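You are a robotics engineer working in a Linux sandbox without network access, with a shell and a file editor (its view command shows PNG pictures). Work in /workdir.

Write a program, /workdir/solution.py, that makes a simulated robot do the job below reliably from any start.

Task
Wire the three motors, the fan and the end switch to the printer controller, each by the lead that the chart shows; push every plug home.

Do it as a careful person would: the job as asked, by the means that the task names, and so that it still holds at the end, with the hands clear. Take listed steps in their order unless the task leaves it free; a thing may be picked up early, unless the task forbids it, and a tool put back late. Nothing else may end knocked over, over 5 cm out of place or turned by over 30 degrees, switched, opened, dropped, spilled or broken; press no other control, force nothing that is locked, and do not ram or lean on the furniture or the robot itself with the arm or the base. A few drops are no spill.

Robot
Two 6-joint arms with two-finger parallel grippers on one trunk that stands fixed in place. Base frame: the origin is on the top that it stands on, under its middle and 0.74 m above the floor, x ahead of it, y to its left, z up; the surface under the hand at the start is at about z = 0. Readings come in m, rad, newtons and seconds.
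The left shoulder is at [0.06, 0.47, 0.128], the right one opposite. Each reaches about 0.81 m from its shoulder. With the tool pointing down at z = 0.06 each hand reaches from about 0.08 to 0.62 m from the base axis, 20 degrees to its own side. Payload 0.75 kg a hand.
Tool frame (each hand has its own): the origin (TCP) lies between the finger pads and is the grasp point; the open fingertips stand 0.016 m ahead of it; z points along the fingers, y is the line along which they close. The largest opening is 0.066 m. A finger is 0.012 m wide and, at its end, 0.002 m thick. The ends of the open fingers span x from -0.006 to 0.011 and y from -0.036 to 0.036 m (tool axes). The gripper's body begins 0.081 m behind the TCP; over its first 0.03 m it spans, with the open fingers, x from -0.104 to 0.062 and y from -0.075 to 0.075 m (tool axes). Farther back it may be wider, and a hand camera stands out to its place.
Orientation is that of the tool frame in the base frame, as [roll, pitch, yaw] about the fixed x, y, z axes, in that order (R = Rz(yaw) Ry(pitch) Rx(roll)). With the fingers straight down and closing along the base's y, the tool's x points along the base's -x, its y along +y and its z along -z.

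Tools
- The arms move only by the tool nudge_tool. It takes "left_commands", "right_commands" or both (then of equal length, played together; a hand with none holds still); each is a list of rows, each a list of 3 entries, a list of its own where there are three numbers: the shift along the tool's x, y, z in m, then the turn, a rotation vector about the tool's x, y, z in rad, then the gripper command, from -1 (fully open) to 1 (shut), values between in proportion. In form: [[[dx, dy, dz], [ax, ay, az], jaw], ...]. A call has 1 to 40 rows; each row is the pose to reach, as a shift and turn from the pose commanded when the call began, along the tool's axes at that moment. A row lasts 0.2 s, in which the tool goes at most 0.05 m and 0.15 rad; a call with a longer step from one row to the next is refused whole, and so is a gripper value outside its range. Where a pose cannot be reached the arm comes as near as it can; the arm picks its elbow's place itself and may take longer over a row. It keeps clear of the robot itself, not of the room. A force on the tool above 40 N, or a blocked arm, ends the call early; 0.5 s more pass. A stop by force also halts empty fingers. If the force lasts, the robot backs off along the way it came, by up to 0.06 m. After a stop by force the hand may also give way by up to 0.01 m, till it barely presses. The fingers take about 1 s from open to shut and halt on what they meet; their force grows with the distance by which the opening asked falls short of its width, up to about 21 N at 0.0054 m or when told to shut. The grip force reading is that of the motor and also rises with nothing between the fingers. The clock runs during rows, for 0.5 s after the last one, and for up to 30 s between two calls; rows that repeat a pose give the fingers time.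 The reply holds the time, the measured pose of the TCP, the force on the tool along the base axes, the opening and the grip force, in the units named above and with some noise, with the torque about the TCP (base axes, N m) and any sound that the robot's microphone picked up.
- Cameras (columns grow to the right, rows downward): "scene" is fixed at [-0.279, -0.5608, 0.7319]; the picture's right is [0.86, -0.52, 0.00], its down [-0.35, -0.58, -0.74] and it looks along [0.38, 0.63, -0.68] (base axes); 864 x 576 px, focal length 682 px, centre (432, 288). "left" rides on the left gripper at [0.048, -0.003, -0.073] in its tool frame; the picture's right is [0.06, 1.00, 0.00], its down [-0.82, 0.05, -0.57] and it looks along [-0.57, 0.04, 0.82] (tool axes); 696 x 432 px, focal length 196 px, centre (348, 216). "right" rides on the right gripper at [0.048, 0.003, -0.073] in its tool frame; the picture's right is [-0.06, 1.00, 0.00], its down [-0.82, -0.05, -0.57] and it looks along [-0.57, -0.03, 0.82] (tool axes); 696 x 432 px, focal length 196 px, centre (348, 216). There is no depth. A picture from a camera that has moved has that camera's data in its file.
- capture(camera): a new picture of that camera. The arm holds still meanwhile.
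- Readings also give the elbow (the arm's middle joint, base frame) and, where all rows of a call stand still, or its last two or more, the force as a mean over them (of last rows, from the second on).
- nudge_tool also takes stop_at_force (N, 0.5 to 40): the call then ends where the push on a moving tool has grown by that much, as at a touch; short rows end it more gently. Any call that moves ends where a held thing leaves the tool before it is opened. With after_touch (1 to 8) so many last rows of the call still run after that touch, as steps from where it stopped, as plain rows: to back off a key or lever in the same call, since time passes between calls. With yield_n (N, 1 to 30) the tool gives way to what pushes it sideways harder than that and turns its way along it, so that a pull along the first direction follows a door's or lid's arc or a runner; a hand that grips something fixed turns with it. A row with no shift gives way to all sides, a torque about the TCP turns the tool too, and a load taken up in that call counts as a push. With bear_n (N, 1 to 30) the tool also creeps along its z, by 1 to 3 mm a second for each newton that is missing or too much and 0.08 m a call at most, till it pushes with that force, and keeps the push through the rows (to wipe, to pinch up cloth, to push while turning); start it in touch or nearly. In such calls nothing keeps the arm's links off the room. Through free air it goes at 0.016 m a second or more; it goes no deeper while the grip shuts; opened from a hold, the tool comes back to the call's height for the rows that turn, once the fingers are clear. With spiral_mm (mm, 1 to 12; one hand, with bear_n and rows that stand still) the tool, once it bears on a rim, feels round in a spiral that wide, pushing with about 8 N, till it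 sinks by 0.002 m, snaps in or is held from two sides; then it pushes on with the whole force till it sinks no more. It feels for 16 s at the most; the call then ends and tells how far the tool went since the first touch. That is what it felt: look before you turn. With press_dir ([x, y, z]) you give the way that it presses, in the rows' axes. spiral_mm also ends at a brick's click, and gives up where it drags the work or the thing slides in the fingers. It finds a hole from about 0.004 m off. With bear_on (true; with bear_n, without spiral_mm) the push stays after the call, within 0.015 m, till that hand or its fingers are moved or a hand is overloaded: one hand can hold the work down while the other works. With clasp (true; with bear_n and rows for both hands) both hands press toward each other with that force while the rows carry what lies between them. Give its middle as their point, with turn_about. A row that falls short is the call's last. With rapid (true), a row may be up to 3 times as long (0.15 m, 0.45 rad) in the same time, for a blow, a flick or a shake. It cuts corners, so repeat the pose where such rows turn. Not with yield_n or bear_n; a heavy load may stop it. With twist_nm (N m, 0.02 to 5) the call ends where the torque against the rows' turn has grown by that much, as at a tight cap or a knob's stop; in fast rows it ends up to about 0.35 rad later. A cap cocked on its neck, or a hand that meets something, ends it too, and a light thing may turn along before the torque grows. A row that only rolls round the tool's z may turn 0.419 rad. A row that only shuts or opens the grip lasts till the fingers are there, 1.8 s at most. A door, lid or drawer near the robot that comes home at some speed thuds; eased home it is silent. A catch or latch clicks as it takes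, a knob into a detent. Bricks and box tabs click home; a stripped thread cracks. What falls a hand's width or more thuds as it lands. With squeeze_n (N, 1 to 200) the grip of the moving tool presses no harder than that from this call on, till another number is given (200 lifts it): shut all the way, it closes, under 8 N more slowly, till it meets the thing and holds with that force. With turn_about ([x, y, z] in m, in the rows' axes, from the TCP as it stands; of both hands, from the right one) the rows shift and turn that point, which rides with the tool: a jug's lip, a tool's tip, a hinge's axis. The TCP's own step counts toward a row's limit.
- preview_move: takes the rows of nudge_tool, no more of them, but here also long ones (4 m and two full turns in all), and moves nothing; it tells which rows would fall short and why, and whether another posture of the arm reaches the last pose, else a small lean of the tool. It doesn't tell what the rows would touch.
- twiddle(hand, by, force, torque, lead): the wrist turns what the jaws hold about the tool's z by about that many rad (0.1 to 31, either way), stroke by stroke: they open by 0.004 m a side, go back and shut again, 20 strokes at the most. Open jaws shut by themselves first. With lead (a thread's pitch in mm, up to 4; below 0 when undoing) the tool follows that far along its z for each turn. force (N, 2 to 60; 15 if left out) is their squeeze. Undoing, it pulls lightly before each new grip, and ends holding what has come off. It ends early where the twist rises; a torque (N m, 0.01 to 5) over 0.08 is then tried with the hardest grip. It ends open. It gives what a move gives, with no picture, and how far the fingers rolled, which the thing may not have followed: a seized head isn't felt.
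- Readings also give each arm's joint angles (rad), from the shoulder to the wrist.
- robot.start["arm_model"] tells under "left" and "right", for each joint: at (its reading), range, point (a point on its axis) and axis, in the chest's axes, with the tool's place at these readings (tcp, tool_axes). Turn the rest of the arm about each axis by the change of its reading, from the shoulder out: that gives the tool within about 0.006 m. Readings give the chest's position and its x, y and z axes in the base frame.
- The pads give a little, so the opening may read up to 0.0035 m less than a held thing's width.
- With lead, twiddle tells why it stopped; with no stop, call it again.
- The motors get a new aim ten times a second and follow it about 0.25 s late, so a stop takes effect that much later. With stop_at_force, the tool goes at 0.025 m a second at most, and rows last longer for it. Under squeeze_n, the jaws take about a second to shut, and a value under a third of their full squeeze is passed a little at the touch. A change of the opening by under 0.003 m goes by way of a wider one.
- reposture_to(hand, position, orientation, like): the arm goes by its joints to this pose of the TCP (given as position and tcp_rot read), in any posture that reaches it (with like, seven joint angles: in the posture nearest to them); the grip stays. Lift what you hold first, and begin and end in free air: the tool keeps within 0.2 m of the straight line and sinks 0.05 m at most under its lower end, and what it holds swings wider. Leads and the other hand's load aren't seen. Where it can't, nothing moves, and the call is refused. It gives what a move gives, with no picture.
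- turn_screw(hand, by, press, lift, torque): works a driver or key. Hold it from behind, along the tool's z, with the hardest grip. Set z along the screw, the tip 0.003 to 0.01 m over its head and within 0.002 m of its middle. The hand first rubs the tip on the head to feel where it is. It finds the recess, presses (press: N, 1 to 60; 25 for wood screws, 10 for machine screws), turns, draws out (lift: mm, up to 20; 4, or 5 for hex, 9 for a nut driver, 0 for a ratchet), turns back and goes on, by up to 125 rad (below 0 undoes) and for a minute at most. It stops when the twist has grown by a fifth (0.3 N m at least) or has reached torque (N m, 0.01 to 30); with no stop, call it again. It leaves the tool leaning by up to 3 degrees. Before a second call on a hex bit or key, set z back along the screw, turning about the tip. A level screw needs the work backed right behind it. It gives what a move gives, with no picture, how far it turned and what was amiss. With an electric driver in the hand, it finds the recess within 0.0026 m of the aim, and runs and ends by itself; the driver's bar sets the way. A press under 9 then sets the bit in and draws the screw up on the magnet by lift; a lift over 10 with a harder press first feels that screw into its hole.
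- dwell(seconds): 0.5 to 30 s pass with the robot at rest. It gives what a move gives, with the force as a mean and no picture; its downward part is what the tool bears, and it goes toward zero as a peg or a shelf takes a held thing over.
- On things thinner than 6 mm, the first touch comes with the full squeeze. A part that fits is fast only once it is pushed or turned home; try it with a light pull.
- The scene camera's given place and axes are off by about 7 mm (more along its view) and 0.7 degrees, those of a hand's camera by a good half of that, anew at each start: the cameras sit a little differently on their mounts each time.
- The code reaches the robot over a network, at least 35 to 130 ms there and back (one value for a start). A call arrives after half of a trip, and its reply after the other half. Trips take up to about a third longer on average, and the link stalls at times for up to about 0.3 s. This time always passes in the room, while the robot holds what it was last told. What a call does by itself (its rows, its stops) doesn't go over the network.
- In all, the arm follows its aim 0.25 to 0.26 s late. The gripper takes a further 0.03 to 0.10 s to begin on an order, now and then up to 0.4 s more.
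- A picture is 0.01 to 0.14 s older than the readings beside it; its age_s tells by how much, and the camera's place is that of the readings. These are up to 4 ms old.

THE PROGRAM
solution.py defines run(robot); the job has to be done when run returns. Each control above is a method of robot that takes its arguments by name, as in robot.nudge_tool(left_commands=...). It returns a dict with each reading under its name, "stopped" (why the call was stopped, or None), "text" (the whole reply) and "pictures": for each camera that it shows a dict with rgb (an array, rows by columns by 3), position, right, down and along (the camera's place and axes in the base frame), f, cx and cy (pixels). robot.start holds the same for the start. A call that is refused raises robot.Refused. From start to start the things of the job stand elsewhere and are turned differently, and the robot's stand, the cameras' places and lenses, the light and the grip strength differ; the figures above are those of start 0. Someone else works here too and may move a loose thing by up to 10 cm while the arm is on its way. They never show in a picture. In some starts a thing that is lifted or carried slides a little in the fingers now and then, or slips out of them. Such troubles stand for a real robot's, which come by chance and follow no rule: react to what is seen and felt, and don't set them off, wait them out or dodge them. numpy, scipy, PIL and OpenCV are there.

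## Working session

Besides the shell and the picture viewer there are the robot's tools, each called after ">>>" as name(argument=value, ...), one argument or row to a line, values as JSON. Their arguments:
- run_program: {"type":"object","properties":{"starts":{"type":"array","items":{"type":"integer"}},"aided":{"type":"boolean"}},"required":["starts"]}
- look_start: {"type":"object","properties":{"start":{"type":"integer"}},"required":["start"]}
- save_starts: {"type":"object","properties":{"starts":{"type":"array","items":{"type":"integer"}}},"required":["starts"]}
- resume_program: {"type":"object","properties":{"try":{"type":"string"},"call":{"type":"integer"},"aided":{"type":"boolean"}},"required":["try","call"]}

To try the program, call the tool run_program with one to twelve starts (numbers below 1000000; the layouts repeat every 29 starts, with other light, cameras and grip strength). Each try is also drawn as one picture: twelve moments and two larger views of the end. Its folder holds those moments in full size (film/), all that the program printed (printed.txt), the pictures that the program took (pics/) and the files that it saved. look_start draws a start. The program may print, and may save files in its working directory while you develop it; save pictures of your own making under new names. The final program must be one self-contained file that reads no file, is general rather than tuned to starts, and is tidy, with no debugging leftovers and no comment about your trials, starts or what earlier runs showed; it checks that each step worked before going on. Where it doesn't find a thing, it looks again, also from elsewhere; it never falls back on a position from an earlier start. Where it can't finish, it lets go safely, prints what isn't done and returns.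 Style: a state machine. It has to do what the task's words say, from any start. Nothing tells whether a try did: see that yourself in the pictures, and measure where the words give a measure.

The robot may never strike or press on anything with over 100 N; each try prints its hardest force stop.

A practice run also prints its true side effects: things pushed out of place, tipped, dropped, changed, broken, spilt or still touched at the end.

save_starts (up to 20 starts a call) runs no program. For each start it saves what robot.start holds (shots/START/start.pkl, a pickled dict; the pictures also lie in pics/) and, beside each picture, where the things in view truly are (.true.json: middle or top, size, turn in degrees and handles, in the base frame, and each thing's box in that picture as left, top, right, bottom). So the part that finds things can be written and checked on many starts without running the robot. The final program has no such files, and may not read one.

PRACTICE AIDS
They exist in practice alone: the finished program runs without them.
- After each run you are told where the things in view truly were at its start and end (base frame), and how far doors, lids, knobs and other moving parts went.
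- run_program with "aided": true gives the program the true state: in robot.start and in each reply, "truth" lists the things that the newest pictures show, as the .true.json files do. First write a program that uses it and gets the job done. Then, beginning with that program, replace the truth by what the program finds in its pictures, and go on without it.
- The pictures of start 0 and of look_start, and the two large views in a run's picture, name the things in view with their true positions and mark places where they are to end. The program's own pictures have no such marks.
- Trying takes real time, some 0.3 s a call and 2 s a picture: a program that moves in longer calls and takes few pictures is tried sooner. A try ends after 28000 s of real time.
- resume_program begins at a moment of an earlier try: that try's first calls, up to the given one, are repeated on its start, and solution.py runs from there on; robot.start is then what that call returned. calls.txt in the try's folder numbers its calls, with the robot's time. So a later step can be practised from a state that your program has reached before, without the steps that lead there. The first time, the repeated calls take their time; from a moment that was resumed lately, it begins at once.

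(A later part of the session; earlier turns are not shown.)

View /workdir/v/a.png

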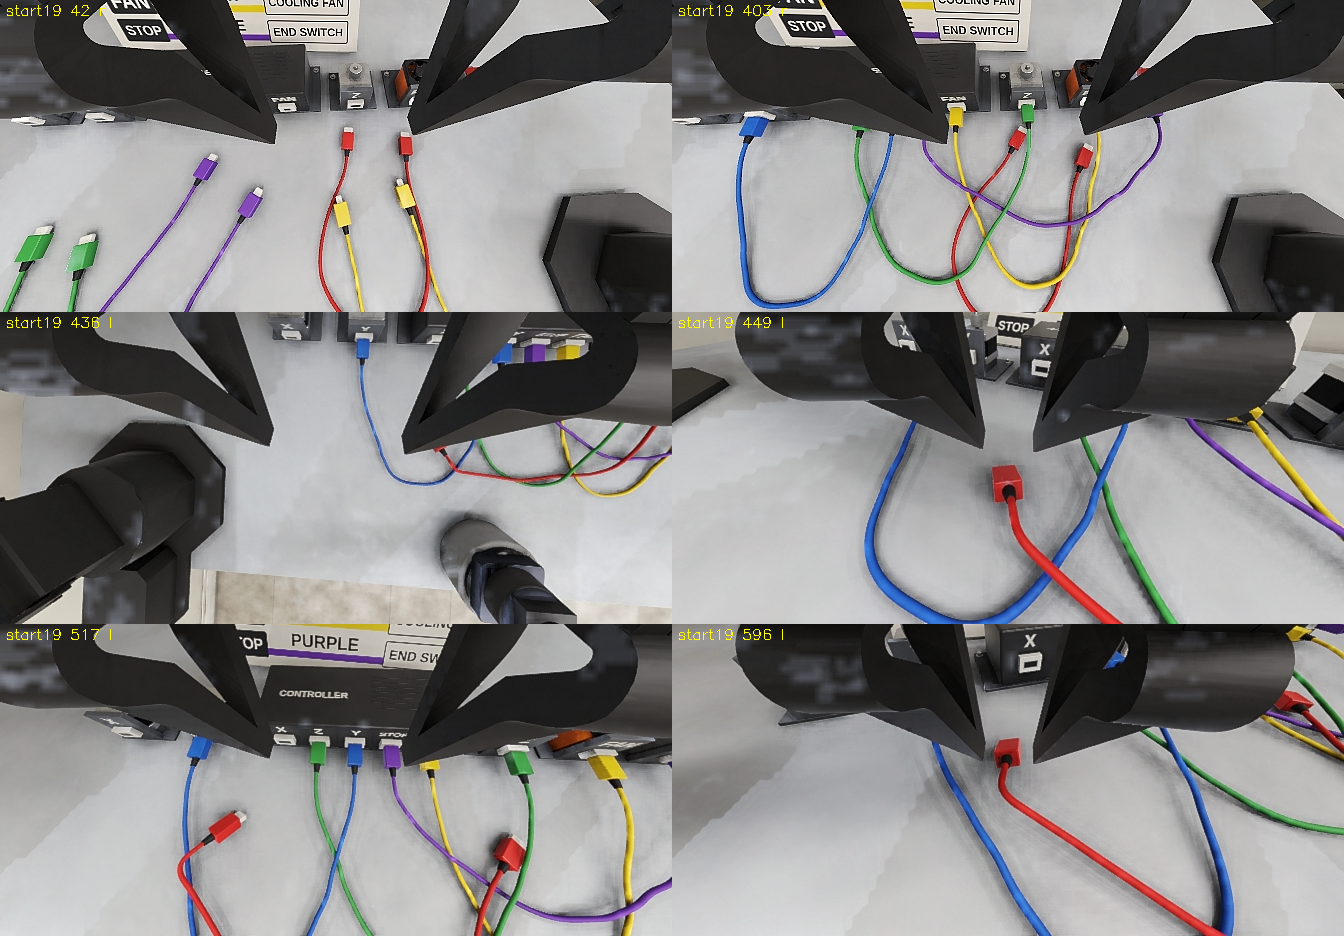

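```bash
cd /workdir && wc -l src/*.py dev.py && cat src/a_base.py src/e_task.py
```

```text
  120 src/a_base.py
  372 src/b_vision.py
  304 src/c_arm.py
  149 src/d_table.py
  595 src/e_task.py
   38 dev.py
 1578 total
import collections
import itertools
import re

import cv2
import numpy as np
from scipy.spatial.transform import Rotation

HANDS = ("left", "right")
SIDE = {"left": 1.0, "right": -1.0}
HUES = {"red": 3.0, "yellow": 50.0, "green": 120.0, "blue": 219.0, "purple": 270.0}
DEG = np.pi / 180
UP = np.array([0.0, 0.0, 1.0])
OPEN = 0.066
HAND_HULL = np.array([[x, y * side, z] for side in (-1, 0, 1) for x, y, z in (
    (-0.007, 0.016, 0.016), (0.007, 0.016, 0.016), (-0.02, 0.04, -0.04), (0.025, 0.04, -0.04),
    (-0.104, 0.075, -0.081), (0.062, 0.075, -0.081), (0.07, 0.025, -0.06))])

# A plug's frame lies in the middle of its coloured body: x toward the nose, z across the flat sides.
BODY = np.array([0.012, 0.008, 0.006])
FILLET = 0.0013
NOSE = 0.008
BOOT = 0.009

# A socket's frame lies in the middle of its mouth: x inward, z up.
SOCKET_Z = 0.030
COLLAR = np.array([0.0032, 0.011, 0.0079])
MOUTH_HEIGHT = 0.0061
MOUTH_WIDTH = {"X": 0.0135, "Y": 0.0135, "Z": 0.0135, "STOP": 0.011, "FAN": 0.0085}

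# The row of sockets from left to right: name, the port that it belongs to, and its place along the row.
SOCKETS = [("X motor", "X", 0.27), ("Y motor", "Y", 0.175), ("X port", "X", 0.08), ("Z port", "Z", 0.04),
           ("Y port", "Y", 0.0), ("STOP port", "STOP", -0.04), ("FAN port", "FAN", -0.08),
           ("Z motor", "Z", -0.175), ("fan", "FAN", -0.265), ("end switch", "STOP", -0.35)]
ROW = np.array([place for _, _, place in SOCKETS])
CHART_ROWS = ("X", "Y", "Z", "FAN", "STOP")


# ---------------------------------------------------------------- geometry

def turn(vector):
    """Rotation matrix of a rotation vector."""
    return cv2.Rodrigues(np.asarray(vector, float))[0]


def angle_of(matrix):
    """Rotation vector of a rotation matrix."""
    return Rotation.from_matrix(matrix).as_rotvec()


def yawed(angle):
    return turn([0.0, 0.0, angle])


def attitude(yaw, tilt):
    """Tool axes with the fingers pointing down, leaning forward by tilt, and facing yaw."""
    return yawed(yaw) @ turn([0.0, -tilt, 0.0]) @ np.diag([-1.0, 1.0, -1.0])


def wrap(angle):
    return (angle + np.pi) % (2 * np.pi) - np.pi


class Pose:
    """A position p and axes R (columns)."""

    def __init__(self, p, R):
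        self.p, self.R = np.array(p, float), np.array(R, float)

    def __matmul__(self, other):
        return Pose(self.p + self.R @ other.p, self.R @ other.R)

    def __call__(self, points):
        return np.asarray(points) @ self.R.T + self.p

    def inverse(self):
        return Pose(-self.R.T @ self.p, self.R.T)

    def moved(self, step):
        """Shifted by step[:3] and turned by step[3:6], both in the outer axes."""
        return Pose(self.p + step[:3], turn(step[3:6]) @ self.R if len(step) > 3 else self.R)

    def nudged(self, step):
        """Shifted by step[:3] and turned by step[3:6], both in its own axes."""
        return self @ Pose(step[:3], turn(step[3:6]) if len(step) > 3 else np.eye(3))

    def to(self, other):
        """The step in the outer axes that leads to the other pose."""
        return np.r_[other.p - self.p, angle_of(other.R @ self.R.T)]

    @property
    def yaw(self):
        return np.arctan2(self.R[1, 0], self.R[0, 0])


def jacobian(function, x, step=1e-5):
    value = function(x)
    return value, np.stack([(function(x + d) - value) / step for d in np.eye(len(x)) * step], -1)


def box_corners(half):
    return np.array(list(itertools.product((-1, 1), repeat=3))) * half


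def box_outline(middle, half, eye, fillet=0.0):
    """The edges that bound a rounded box's silhouette, each as (start, end, point inside, sign)."""
    edges, half = [], half - fillet
    for k in range(3):
        i, j = (k + 1) % 3, (k + 2) % 3
        for a, b in itertools.product((-1, 1), repeat=2):
            if (a * (eye[i] - middle[i]) > half[i] + fillet) != (b * (eye[j] - middle[j]) > half[j] + fillet):
                corner, outward = np.zeros(3), np.zeros(3)
                corner[i], corner[j] = a * half[i], b * half[j]
                sight = middle + corner - eye
                outward[i], outward[j] = sight[j], -sight[i]
                outward *= np.sign(a * outward[i] + b * outward[j]) / np.linalg.norm(outward)
                corner += middle + fillet * outward
                along = np.eye(3)[k] * half[k]
                edges.append((corner - along, corner + along, middle, 1.0))
    return edges


# ---------------------------------------------------------------- the job

CRUISE = 0.10
HOVER = 0.045 * UP
TETHER = 0.33
ATTEMPTS, ROUNDS = 9, 2

# What the opening reads with the fingers shut on something.
ON_CABLE, ON_EDGE, ON_SIDES, ON_CORNERS = (0.00025, 0.0085), (0.009, 0.013), (0.013, 0.0168), (0.0168, 0.0195)

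# Hand poses as (x, y to the hand's own side, z, yaw to its own side, tilt), angles in degrees.
PARK = (0.22, 0.36, 0.2, 0, -8)
SURVEY_POSES = [(0.22, 0.13, 0.12, -12, 45), (0.25, 0.0, 0.09, 40, 45), (0.24, -0.01, 0.15, 20, 30),
                (0.16, 0.1, 0.08, -40, 0), (0.22, 0.22, 0.08, 10, 20)]
CHART_POSES = [(0.25, 0.02, 0.2, 0, 55), (0.27, 0.12, 0.22, -10, 60), (0.26, -0.04, 0.24, -10, 40)]
SCAN_POSES = [(0.22, 0.15, 0.2, 0, -8), (0.24, 0.36, 0.2, 0, -8), (0.25, 0.02, 0.16, 0, -5),
              (0.44, 0.52, 0.22, 0, -12), (0.2, 0.2, 0.2, 0, -35), (0.25, 0.25, 0.12, 0, 5)]


def hand_pose(hand, x, y, z, yaw, tilt):
    return Pose([x, SIDE[hand] * y, z], attitude(SIDE[hand] * yaw * DEG, tilt * DEG))


def grasp_pose(plug, tilt=20, backward=False, shift=0.0, high=False):
    """The tool's pose for holding a plug that lies flat at this place."""
    facing = yawed(plug.yaw + backward * np.pi)
    point = np.array([*plug.p[:2], 0.0175 + 0.0025 * abs(tilt) / 20 + 0.0035 * high])
    point += facing[:, 0] * (0.002 - 0.005 * tilt / 20) + yawed(plug.yaw)[:, 0] * shift
    return Pose(point, facing @ attitude(0.0, tilt * DEG))


def upward(pose):
    """The way up along the faces of the fingers."""
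    up = UP - pose.R[2, 1] * pose.R[:, 1]
    return up / np.linalg.norm(up)


def is_near(pose, other, distance, angle):
    return np.abs(pose.to(other) / np.repeat([distance, angle], 3)).max() < 1


class Job:
    """The state machine. Each state is a method that returns the next state."""

    def __init__(self, robot):
        self.robot = robot
        self.arms = {hand: Arm(robot, hand) for hand in HANDS}
        self.survey = Survey(self.arms)
        self.table = Table(self.survey)
        self.wiring, self.order = {}, []
        self.attempts, self.presses, self.doubts = (collections.Counter() for _ in range(3))
        self.refused, self.unsure = [], []
        self.arm = self.colour = self.plug = self.target = self.held = self.place = self.failed = None
        self.swell, self.tether, self.stuck, self.lays = SWELL, TETHER, 0, 0
        self.random = np.random.default_rng(0)
        self.awry = self.checked = False

    def run(self):
        state, setbacks = self.find_sockets, 0
        while state and setbacks < 30:
            print("==", state.__name__, [self.colour], self.target, self.arm and self.arm.hand)  # dbg
            try:
                state = state()
            except (Setback, self.robot.Refused) as setback:
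                print("Setback:", setback)
                self.failed, state, setbacks = state, self.recover, setbacks + 1
        self.finish()

    # ------------------------------------------------------------ moving

    def go(self, goal, height=CRUISE, **options):
        """Takes the working hand over everything to a pose."""
        arm = self.arm
        way = arm.way(goal, height)
        if not arm.can_pass(*way):
            if self.held is not None:
                raise Setback(f"the {arm.hand} hand has no way to {np.round(goal.p, 3)}")
            print("unwind")  # dbg
            self.rise(0.15)
            arm.unwind(hand_pose(arm.hand, *PARK))
            way = arm.way(goal, height)
        self.move(*way, **options)

    def move(self, *goals, **options):
        if not self.arm.move(*goals, **options):
            raise Setback(f"the {self.arm.hand} hand was stopped: {self.arm.reply['stopped']}")

    def rise(self, height):
        """Lifts the working hand to this height, drawing it toward its shoulder if it must."""
        arm, pose = self.arm, self.arm.pose
        for inward in (0.0, 0.03, 0.06):
            goal = pose.moved(max(height - pose.p[2], 0.0) * UP - inward * yawed(arm.bearing(pose.p))[:, 0])
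            if arm.can_pass(goal):
                return arm.move(goal)
        return False

    def use(self, hand):
        """Makes this the working hand, once the other one is out of its way."""
        if self.arm and self.arm.hand != hand:
            self.go(hand_pose(self.arm.hand, *PARK), 0.15, pace=0.045)
        self.arm = self.arms[hand]

    def look_from(self, hand, pose):
        self.use(hand)
        self.go(hand_pose(hand, *pose), pace=0.045, opening=OPEN)
        return self.arm.look()

    def let_go(self):
        self.arm.heading[:] = 0.0
        self.held = None
        self.table.forget()
        self.arm.move(self.arm.pose, free=False)
        self.arm.grip(0.026)

    # ------------------------------------------------------------ what is known

    def holds(self, *ways):
        return any(low < self.arm.width <= high for low, high in ways)

    def open_sockets(self, colour):
        return [index for index in self.wiring if self.wiring[index] == colour and index not in self.table.seated]

    def anchors(self):
        """Where the lead in hand is plugged in already."""
        return [self.table.home(index).p for index, colour in self.table.seated.items() if colour == self.colour]

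    def nose_at(self, socket, depth, y=0.0, z=0.0):
        """The tool's pose that puts the held plug's nose this deep into a socket."""
        return socket.nudged([depth - BODY[0] - NOSE, y, z]) @ self.held.inverse()

    def nose_in(self, socket):
        """Where the held plug's nose is in a socket's frame."""
        return (socket.inverse() @ self.arm.pose @ self.held)([BODY[0] + NOSE, 0.0, 0.0])

    def hands_at(self, index):
        """The hands that reach a socket, the nearer one first."""
        pose = Pose(self.survey.mouths[index] + [-0.02, 0.0, 0.03], attitude(0.0, 20 * DEG))
        hands = HANDS[::1 if pose.p[1] > 0 else -1]
        return [hand for hand in hands if hand == hands[0] or self.arms[hand].reaches(pose, 0.04)]

    def was_refused(self, point):
        return any(np.linalg.norm((point - other)[:2]) < 0.01 for other in self.refused)

    # ------------------------------------------------------------ states: getting to know the place

    def find_sockets(self):
        for hand in HANDS:
            self.use(hand)
        seen = set()
        for hand in HANDS:
            for pose in SURVEY_POSES:
                view = self.look_from(hand, pose)
                seen |= set(self.survey.sight(hand, view, 2 if self.survey.sightings else 6))
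        if len(seen) < 8:
            self.survey = self.table.survey = Survey(self.arms)
            raise Setback("the row of sockets wasn't found")
        return self.read_chart

    def read_chart(self):
        for pose, hand in itertools.product(CHART_POSES, HANDS[::-1]):
            colours = read_chart(self.look_from(hand, pose), self.survey.row.p[0] + 0.2)
            if colours:
                self.wiring = {index: colours[CHART_ROWS.index(port)] for index, (_, port, _) in enumerate(SOCKETS)}
                return self.plan
        raise Setback("the chart couldn't be read")

    def plan(self):
        """Orders the leads so that few are plugged in across one that still waits, least of all a taut one."""
        for hand in HANDS[::-1]:
            self.table.note(self.look_from(hand, SCAN_POSES[0]))
        lies, spans = {}, {}
        for colour in HUES:
            ys = self.table.points[self.table.cable(colour)][:, 1]
            lies[colour] = (np.median(ys) if len(ys) else 0.0) + np.array([-0.06, 0.06])
            spans[colour] = np.sort(self.survey.mouths[self.open_sockets(colour), 1]) + [-0.03, 0.03]

        def crossing(order):
            return sum(max(min(spans[first][1], lies[later][1]) - max(spans[first][0], lies[later][0]), 0.0)
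                       * np.ptp(spans[later]) ** 2 for first, later in itertools.combinations(order, 2))

        self.order = min(itertools.permutations(HUES), key=crossing)
        print(self.wiring, list(self.order), lies)  # dbg
        return self.choose

    # ------------------------------------------------------------ states: taking a plug

    def choose(self):
        """Finds the next lead's loose plugs and decides which goes where."""
        for arm in self.arms.values():
            if "pop" in arm.heard:
                self.unsure = sorted(self.table.seated)
            arm.heard.clear()
        waiting = [colour for colour in self.order
                   if self.open_sockets(colour) and self.attempts[colour] < ATTEMPTS * ROUNDS]
        if not (waiting or self.unsure or self.checked):
            self.unsure, self.checked = sorted(self.wiring)[::int(SIDE[self.arm.hand])], True
        if self.unsure:
            return self.inspect
        if not waiting:
            return None
        self.colour, self.checked = min(waiting, key=lambda colour: self.attempts[colour] // ATTEMPTS), False
        self.attempts[self.colour] += 1
        sockets = self.open_sockets(self.colour)
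        plugs = sorted(self.locate(len(sockets)), key=lambda plug: -plug.pose.p[1])
        print("plugs", self.colour, plugs, [''.join(s.part[:2] + 'X' * int(s.crowded) + '^' * int(s.high) + ' ' for s in self.table.spots(p)) for p in plugs])  # dbg
        if sum(plug.score > 0.55 for plug in plugs) < len(sockets):
            self.unsure = [index for index in sockets if self.doubts[index] > 0]
            self.doubts.subtract(self.unsure)
            if self.unsure:
                return self.inspect
        if plugs and self.survey.mouths[sockets, 1].mean() < np.mean([plug.pose.p[1] for plug in plugs]):
            plugs, sockets = plugs[::-1], sockets[::-1]
        self.target, self.stuck = sockets[0], self.stuck + 1
        for self.plug in plugs if self.stuck > 2 else plugs[:1]:
            if self.grasps(self.plug):
                return self.pick
        self.plug = plugs[0] if plugs else None
        return self.tug

    def locate(self, count):
        """Looks over the table till it has a good view of so many loose plugs of the lead."""
        cable = self.table.points[self.table.cable(self.colour)]
        middle = np.median(cable, 0) if len(cable) else np.zeros(3)
        if self.place:
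            middle, self.place = self.place.p, None
        spots = list(itertools.product(HANDS, SCAN_POSES))
        while spots and sum(plug.score > 0.55 for plug in self.table.loose(self.colour)) < count:
< truncated lines 358-433 >
...oll) - 0.0035 * spot.high, 0.0)
            grasp = rolled.nudged([0.0, 0.0, lift]) @ flat.inverse() @ pose
            if self.table.clears(grasp) and self.can_close_at(grasp):
                print("rolled", roll / DEG)  # dbg
                return grasp, rolled
        flat.p[2] = max(flat.p[2], plug.pose.p[2])
        return pose, flat

    def pick(self):
        """Takes the chosen plug and lifts it."""
        grasp = self.line_up()
        if grasp is None:
            return self.choose
        arm, spot = self.arm, grasp[1]
        pose, expected = self.roll_with_plug(*grasp)
        print("spot", spot.part, "CROWDED" * int(spot.crowded), "facing %.0f" % (arm.facing(pose) / DEG))  # dbg
        self.refused.append(expected([spot.shift, 0.0, 0.0]))
        self.close_on(pose, spot.opening - 0.004 * abs(pose.R[2, 1]))
        if not (self.holds(ON_EDGE, ON_SIDES) or self.holds(ON_CORNERS) and not spot.high
                or self.holds(ON_CABLE) and spot.part != "body"):
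            raise Setback("the fingers didn't close on the plug alone")
        self.refused.pop()
        self.held, self.tether, fit = arm.pose.inverse() @ expected, TETHER, None
        self.awry = spot.part == "body" and not self.holds(ON_SIDES)
        if spot.part == "body" and not self.awry and self.held.R[0, 0] < 0:
            view = arm.look()
            fit = find_held(view, self.colour, expected, [0.003, 0.002, 0.0007, 0.02, 0.06, 0.1], SWELL)
            self.awry = fit is None
        if fit:
            self.held, self.swell = view.tool.inverse() @ fit.pose, (fit.swell, 0.03)
            print("held", self.held.p * 1e3, angle_of(fit.pose.R) / DEG, fit.share, fit.swell)  # dbg
        self.draw_out({"body": 0.012, "boot": 0.035, "nose": 0.0}[spot.part], expected.yaw)
        return self.carry if fit and arm.hand in self.hands_at(self.target) and self.fits_socket() else self.lay

    def draw_out(self, distance, yaw):
        """Lifts what is held, drawing it back first from under whatever lies on its nose."""
        pose, back = self.arm.pose, -distance * yawed(yaw)[:, 0]
        if not (self.table.clears(pose.moved(back))
                and self.arm.can_pass(pose.moved(back + 0.004 * UP), pose.moved(back + 0.05 * UP))):
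            back = np.zeros(3)
        self.move(pose.moved(0.004 * UP), pose.moved(back + 0.005 * UP), pose.moved(back + 0.05 * UP), pace=0.012)
        self.stuck = 0

    def fits_socket(self):
        """Whether the plug lies in the fingers so that it can be pushed home."""
        tool = self.held.inverse()
        tip, lean = tool([0.0, 0.0, 0.016]), np.arctan2(tool.R[0, 2], -tool.R[2, 2])
        print("tip", tip * 1e3, lean / DEG)  # dbg
        return -0.011 < tip[0] < 0.0055 and -0.009 < tip[2] < 0.002 and -6 * DEG < lean < 40 * DEG

    def tug(self):
        """Takes the lead by its cable, to draw a plug that can't be taken out into the open."""
        anchors, cable = self.anchors(), self.table.points[self.table.cable(self.colour)]
        if not len(cable):
            raise Setback(f"the {self.colour} lead isn't seen")
        if self.plug:
            end, goal = self.plug.pose.p, self.plug.pose([-0.035, 0.0, 0.0])
        else:
            end = goal = cable[np.argmax(np.linalg.norm(cable - (anchors[0] if anchors else np.zeros(3)), axis=1))]

        def ways(hands, middle):
            for point, yaw in self.table.cable_holds(self.colour, middle):
                if not self.was_refused(point) and all(np.linalg.norm(point - anchor) > 0.1 for anchor in anchors):
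                    poses = [grasp_pose(lying(*point[:2], facing), tilt).moved(-0.0008 * UP)
                             for facing in sorted((wrap(yaw), wrap(yaw + np.pi)), key=abs) for tilt in (0, -15, 20)]
                    yield from [(hand, pose) for hand in hands for pose in poses
                                if self.table.clears(pose) and self.arms[hand].reaches(pose)][:3]

        aimed = self.hover(ways(sorted(HANDS, key=lambda hand: hand not in self.hands_at(self.target)), goal))
        if aimed is None:
            self.refused = []
            raise Setback(f"the {self.colour} lead can't be taken anywhere")
        self.table.note(self.arm.look())
        pose = next((pose for _, pose in itertools.islice(ways([self.arm.hand], aimed.p), 9)
                     if is_near(aimed, pose, 0.02, 0.6) and self.can_close_at(pose)), None)
        self.refused.append(aimed.p)
        if pose is None:
            return self.choose
        self.close_on(pose, 0.02)
        if not self.holds(ON_CABLE):
            raise Setback("the fingers didn't close on the cable")
        yaw = self.arm.facing(pose)
        yaw += np.pi * ((end - pose.p) @ yawed(yaw)[:, 0] < 0)
        reach = np.clip(np.linalg.norm((end - pose.p)[:2]), 0.03, 0.08)
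        self.held = self.arm.pose.inverse() @ lying(*(pose.p + reach * yawed(yaw)[:, 0])[:2], yaw)
        self.awry, self.tether = False, max([0.22] + [np.linalg.norm(pose.p - anchor) for anchor in anchors])
        self.draw_out(0.035, yaw)
        return self.lay

    # ------------------------------------------------------------ states: putting a plug down

    def places(self):
        """Where the held plug might lie: within the other hand's reach if that must take it on, and
        differently each time if its cable keeps it from lying well."""
        hand, anchors, heading = self.arm.hand, self.anchors(), 0.0
        y = SIDE[hand] * np.clip(SIDE[hand] * self.arm.pose.p[1], 0.0, 0.25)
        if hand not in self.hands_at(self.target):
            y = -SIDE[hand] * (0.04 + 0.025 * min(self.lays, 2))
        elif self.awry or self.lays > 1:
            side = np.sign(self.survey.mouths[self.target, 1] - (anchors[0][1] if anchors else y))
            heading = side * self.random.uniform(-20, 100) * DEG
            if anchors:
                y = anchors[0][1] + side * self.random.uniform(0.14, 0.30)
        return self.table.free_places(self.colour, [0.18, y], heading)

    def lay(self):
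        """Lays the plug down in a free place, from where a hand can take it on to its socket."""
        arm, takers, anchors, tried = self.arm, self.hands_at(self.target), self.anchors(), 0
        for place in self.places():
            pose = place.moved((0.0015 + 0.003 * self.awry) * UP) @ self.held.inverse()
            pose.p[2] = max(pose.p[2], 0.018)
            if (all(np.linalg.norm(place.p - anchor) < self.tether for anchor in anchors) and self.table.clears(pose)
                    and arm.reaches(pose, 0.015)
                    and any(self.arms[hand].reaches(grasp_pose(place), 0.055) for hand in takers)):
                if arm.can_pass(*arm.way(pose.moved(HOVER), CRUISE), pose):
                    break
                tried += 1
                if tried > 20:
                    raise Setback("there is no way to a free place")
        else:
            raise Setback("there is no free place for the plug")
        print("lay at", place.p, place.yaw / DEG, "AWRY" * self.awry)  # dbg
        self.go(pose.moved(HOVER))
        self.move(pose.moved(0.008 * UP), pace=0.015)
        arm.move(pose, free=False, stop_at_force=8)
        print("down", arm.pose.to(pose)[:3] * 1e3, arm.force, arm.width)  # dbg
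        self.let_go()
        self.rise(0.09)
        self.place, self.lays = place, self.lays + 1
        return self.choose

    # ------------------------------------------------------------ states: plugging in

    def carry(self):
        socket = self.survey.socket(self.target)
        self.go(self.nose_at(socket, -0.04).moved(0.025 * UP), 0.09, pace=0.025)
        print("carried", self.arm.force, self.arm.width)  # dbg
        if not self.holds(ON_SIDES):
            raise Setback("the plug has slipped")
        self.survey.sight(self.arm.hand, self.arm.look())
        return self.insert

    def insert(self):
        """Sights the plug and the socket together, sets the nose into the mouth and pushes it home."""
        arm, width = self.arm, MOUTH_WIDTH[SOCKETS[self.target][1]]
        for offset in (0.0, 0.0014, -0.0014, 0.0028, -0.0028):
            socket = self.survey.socket(self.target)
            self.move(self.nose_at(socket, -0.026), pace=0.015)
            self.move(self.nose_at(socket, -0.018))
            view = arm.look()
            spread = [0.0006, 0.0005, 0.0006, 0.01, 0.03, 0.02]
            fit = find_held(view, self.colour, view.tool @ self.held, spread, self.swell)
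            if fit is None or not self.holds(ON_SIDES):
                raise Setback("the plug has slipped")
            self.held = view.tool.inverse() @ fit.pose
            print("held", self.held.p * 1e3, angle_of(fit.pose.R) / DEG, fit.share, fit.swell)  # dbg
            if not self.fits_socket():
                break
            fit = fit_socket(view, socket, width, 0.0005)
            print("socket", socket.to(fit.pose)[:3] * 1e3, fit.share)  # dbg
            socket = (fit.pose if fit.share > 0.5 else socket).moved(offset * UP)
            self.doubts[self.target] = 2
            self.enter(socket)
            if self.push_home(socket, range(4, 26, 3)) or self.nose_in(socket)[0] > NOSE - 0.001:
                return self.release
            self.move(self.nose_at(socket, -0.006, *self.nose_in(socket)[1:]), pace=0.005, free=False)
        self.move(self.nose_at(socket, -0.04))
        return self.lay

    def enter(self, socket):
        for _ in range(3):
            for depth in (-0.009, -0.005, -0.002):
                self.move(self.nose_at(socket, depth))
            print(" aim", self.nose_in(socket) * 1e3)  # dbg
            if np.abs(self.nose_in(socket)[1:]).max() < 0.0008:
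                break
        self.move(self.nose_at(socket, 0.002), free=False)
        print(" touch", self.nose_in(socket) * 1e3, self.arm.force)  # dbg

    def push_home(self, socket, forces):
        """Pushes ever harder till the catch is heard, and then on to the bottom. Returns whether it was heard."""
        def push(force):
            depth, y, z = self.nose_in(socket)
            self.arm.move(self.nose_at(socket, max(depth, 0.001) + 0.001, 0.7 * y, 0.7 * z), free=False,
                          lead=[self.arm.give(force * socket.R[:, 0], socket.p)])
            print(" push", force, self.nose_in(socket) * 1e3, self.arm.force)  # dbg

        self.arm.heard.discard("snap")
        for force in forces:
            push(force)
            if "snap" in self.arm.heard:
                self.table.seated[self.target] = self.colour
                push(max(force, 16))
                return True
        return False

    def release(self):
        """Lets go of the plug in its socket and looks at how it sits."""
        self.let_go()
        pose = self.arm.pose
        self.unsure.insert(0, self.target)
        self.lays = 0
        self.move(pose.moved([-0.004, 0.0, 0.02]), pose.moved([-0.01, 0.0, 0.05]))
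        seat = find_seated(self.arm.look(), self.colour, self.table.home(self.target))
        if seat and self.table.home(self.target).inverse()(seat.p)[0] > -0.002:
            self.table.seated[self.unsure.pop(0)] = self.colour
        return self.choose

    # ------------------------------------------------------------ states: checking

    def inspect(self):
        """Looks at a socket to see whether its plug is home, short of it, or not there."""
        self.target = index = self.unsure.pop(0)
        self.colour, home, hands = self.wiring[index], self.table.home(index), self.hands_at(index)
        hand = self.arm.hand if self.arm.hand in hands else hands[0]
        self.use(hand)
        for yaw in (0, 25):
            pose = grasp_pose(home).moved([-0.01, 0.0, 0.075, 0.0, 0.0, SIDE[hand] * yaw * DEG])
            self.go(pose, pose.p[2], pace=0.045, opening=0.04)
            seat = find_seated(self.arm.look(), self.colour, home)
            if seat:
                break
        else:
            self.table.seated.pop(index, None)
            self.table.forget()
            return self.choose
        known, self.table.seated[index] = index in self.table.seated, self.colour
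        off = home.inverse() @ seat
        if (off.p[0] < -0.0009 or abs(off.yaw) > 5 * DEG or not known) and self.presses[index] < 2:
            self.place = seat
            return self.press
        return self.choose

    def press(self):
        """Takes a plug that sits in its socket and pushes it home again."""
        seat, self.place = self.place, None
        self.presses[self.target] += 1
        pose = grasp_pose(seat).moved((SOCKET_Z - BODY[2]) * UP)
        self.move(pose.moved(0.03 * UP), opening=0.025)
        self.close_on(pose, 0.025)
        if not self.holds(ON_SIDES):
            raise Setback("the fingers didn't close on the plug alone")
        self.held = self.arm.pose.inverse() @ seat
        self.push_home(self.survey.socket(self.target), range(7, 20, 3))
        return self.release

    # ------------------------------------------------------------ states: ending

    def recover(self):
        """Puts down what is held and lifts the hand clear."""
        arm = self.arm
        if self.held is not None and arm.width > ON_CABLE[0]:
            depth, *aside = self.nose_in(self.survey.socket(self.target))
            if depth > 0.002 and np.hypot(*aside) < 0.005:
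                return self.release
            if self.failed not in (self.lay, self.recover):
                arm.move(arm.pose.moved([-0.02 * (self.failed == self.insert), 0.0, 0.0]))
                self.awry = not self.holds(ON_SIDES, ON_CABLE)
                return self.lay
            if self.failed == self.lay:
                self.lower()
        self.let_go()
        self.rise(CRUISE)
        if not self.survey.sightings:
            return self.find_sockets
        return self.choose if self.order else self.plan if self.wiring else self.read_chart

    def lower(self):
        """Lowers what is held to the table, right there or in front of the devices."""
        pose = self.arm.pose
        if self.table.among_devices(pose.p + [0.05, 0.0, 0.0]):
            pose.p[0] = self.survey.row.p[0] - 0.05
        self.arm.move(pose, Pose([*pose.p[:2], 0.025], pose.R), pace=0.015, free=False, stop_at_force=12)

    def finish(self):
        """Takes the hands clear and tells what is left undone."""
        try:
            if self.held is not None:
                self.lower()
                self.let_go()
            self.go(hand_pose(self.arm.hand, *PARK), 0.15)
        except (Setback, self.robot.Refused) as setback:
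            print("The hand couldn't be parked:", setback)
            self.arm.grip(0.026)
            self.rise(0.15)
        missing = [SOCKETS[index][0] for index in range(len(SOCKETS)) if index not in self.table.seated]
        print("Not plugged in: " + ", ".join(missing) if missing else "All five leads are plugged in.")


def run(robot):
    Job(robot).run()
```

```bash
cd /workdir && sed -n 225,325p src/e_task.py
```

```text
        middle = np.median(cable, 0) if len(cable) else np.zeros(3)
        if self.place:
            middle, self.place = self.place.p, None
        spots = list(itertools.product(HANDS, SCAN_POSES))
        while spots and sum(plug.score > 0.55 for plug in self.table.loose(self.colour)) < count:
            spot = min(spots, key=lambda spot: np.linalg.norm((hand_pose(spot[0], *spot[1]).p - middle)[:2])
                       + 0.1 * (SCAN_POSES.index(spot[1]) > 2) + 0.05 * (spot[0] != self.arm.hand))
            spots.remove(spot)
            self.table.note(self.look_from(*spot))
            if len(spots) < 8 and len(self.table.loose(self.colour)) >= count:
                break
        return self.table.loose(self.colour)[:count]

    def grasps(self, plug, hands=HANDS):
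        """The ways to take a plug, as (hand, pose, spot), the best first."""
        ways, takers = [], self.hands_at(self.target)
        spots = [spot for spot in self.table.spots(plug)
                 if (self.stuck > 3 or not spot.crowded) and not self.was_refused(plug.pose([spot.shift, 0.0, 0.0]))]
        for spot, hand, backward, tilt in itertools.product(spots, hands, (False, True), (20, 10, 0, -15)):
            arm, pose = self.arms[hand], grasp_pose(plug.pose, tilt, backward, spot.shift, spot.high)
            if self.table.clears(pose) and arm.reaches(pose) and arm.reaches(pose.moved(0.07 * UP), 0.01):
                cost = (3 * (hand not in takers or backward or spot.part != "body") + 2 * backward
                        + 3 * list(PARTS).index(spot.part) + 20 * spot.crowded
                        + abs(tilt - (20 if spot.part == "body" and not spot.high else 8)) / 20
                        + 3.5 * (abs(arm.facing(pose)) > 200 * DEG) - SIDE[hand] * plug.pose.p[1])
                ways.append((cost, hand, pose, spot))
        return [way[1:] for way in sorted(ways, key=lambda way: way[0])]

    def hover(self, ways):
        """Takes a hand to above the first of these grasps that it can get to. Returns that grasp's pose or None."""
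        for hand, pose, *_ in itertools.islice(ways, 40):
            arm = self.arms[hand]
            way = arm.way(pose.moved(HOVER), 0.0 if is_near(arm.pose, pose.moved(HOVER), 0.04, 0.5) else CRUISE)
            if arm.can_pass(*way, pose.moved(-0.004 * UP)):
                self.use(hand)
                self.move(*way, pace=0.04, opening=0.025)
                return pose
        return None

    def can_close_at(self, pose):
        return self.arm.can_pass(pose.moved(0.016 * upward(pose)), pose.moved(-0.004 * upward(pose)))

    def line_up(self):
        """Brings a hand over the chosen plug, looking at it anew from there. Returns the pose and spot or None."""
        for last_look in (False, False, False, True):
            aimed = self.hover(self.grasps(self.plug))
            if aimed is None:
                break
            self.table.plugs = [other for other in self.table.plugs if other is not self.plug]
            near = [other for other in self.table.note(self.arm.look())
                    if other.colour == self.colour and np.linalg.norm(other.pose.p - self.plug.pose.p) < 0.04]
            if not near:
                print("nothing near")  # dbg
                self.table.forget()
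                break
            self.plug = min(near, key=lambda other: np.linalg.norm(other.pose.p - self.plug.pose.p))
            print("near", self.plug, ''.join(s.part[:2] + 'X' * int(s.crowded) + '^' * int(s.high) + ' ' for s in self.table.spots(self.plug)))  # dbg
            for _, pose, spot in self.grasps(self.plug, [self.arm.hand]):
                if is_near(aimed, pose, 0.03, 0.7) and self.can_close_at(pose):
                    if last_look or is_near(aimed, pose, 0.012, 0.25):
                        return pose, spot
                    break
        self.refused += [self.plug.pose([spot.shift, 0.0, 0.0]) for spot in self.table.spots(self.plug)]
        return None

    def close_on(self, pose, opening):
        for height in (0.016, 0.004, 0.0):
            self.move(pose.moved(height * upward(pose)), pace=0.015, opening=opening, free=height > 0,
                      stop_at_force=14 if height < 0.01 else 25)
        print("at", self.arm.pose.to(pose)[:3] * 1e3, self.arm.force)  # dbg
        self.arm.grip(0.0, 2)
        print("width", self.arm.width, self.arm.force)  # dbg

    def roll_with_plug(self, pose, spot):
        """Rolls a grasp to suit a plug that rests on a corner. Returns the grasp and the pose that the plug will take."""
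        plug = self.plug
        flat = lying(*plug.pose.p[:2], plug.pose.yaw)
        if spot.part == "body" and 13 * DEG < abs(plug.roll) < 58 * DEG:
            roll = np.clip(plug.roll, -40 * DEG, 40 * DEG)
            rolled = lying(*flat.p[:2], flat.yaw, roll)
            lift = max(0.006 * abs(roll) - 0.0035 * spot.high, 0.0)
            grasp = rolled.nudged([0.0, 0.0, lift]) @ flat.inverse() @ pose
            if self.table.clears(grasp) and self.can_close_at(grasp):
                print("rolled", roll / DEG)  # dbg
                return grasp, rolled
        flat.p[2] = max(flat.p[2], plug.pose.p[2])
        return pose, flat

    def pick(self):
        """Takes the chosen plug and lifts it."""
        grasp = self.line_up()
        if grasp is None:
            return self.choose
        arm, spot = self.arm, grasp[1]
        pose, expected = self.roll_with_plug(*grasp)
        print("spot", spot.part, "CROWDED" * int(spot.crowded), "facing %.0f" % (arm.facing(pose) / DEG))  # dbg
        self.refused.append(expected([spot.shift, 0.0, 0.0]))
        self.close_on(pose, spot.opening - 0.004 * abs(pose.R[2, 1]))
        if not (self.holds(ON_EDGE, ON_SIDES) or self.holds(ON_CORNERS) and not spot.high
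                or self.holds(ON_CABLE) and spot.part != "body"):
            raise Setback("the fingers didn't close on the plug alone")
```

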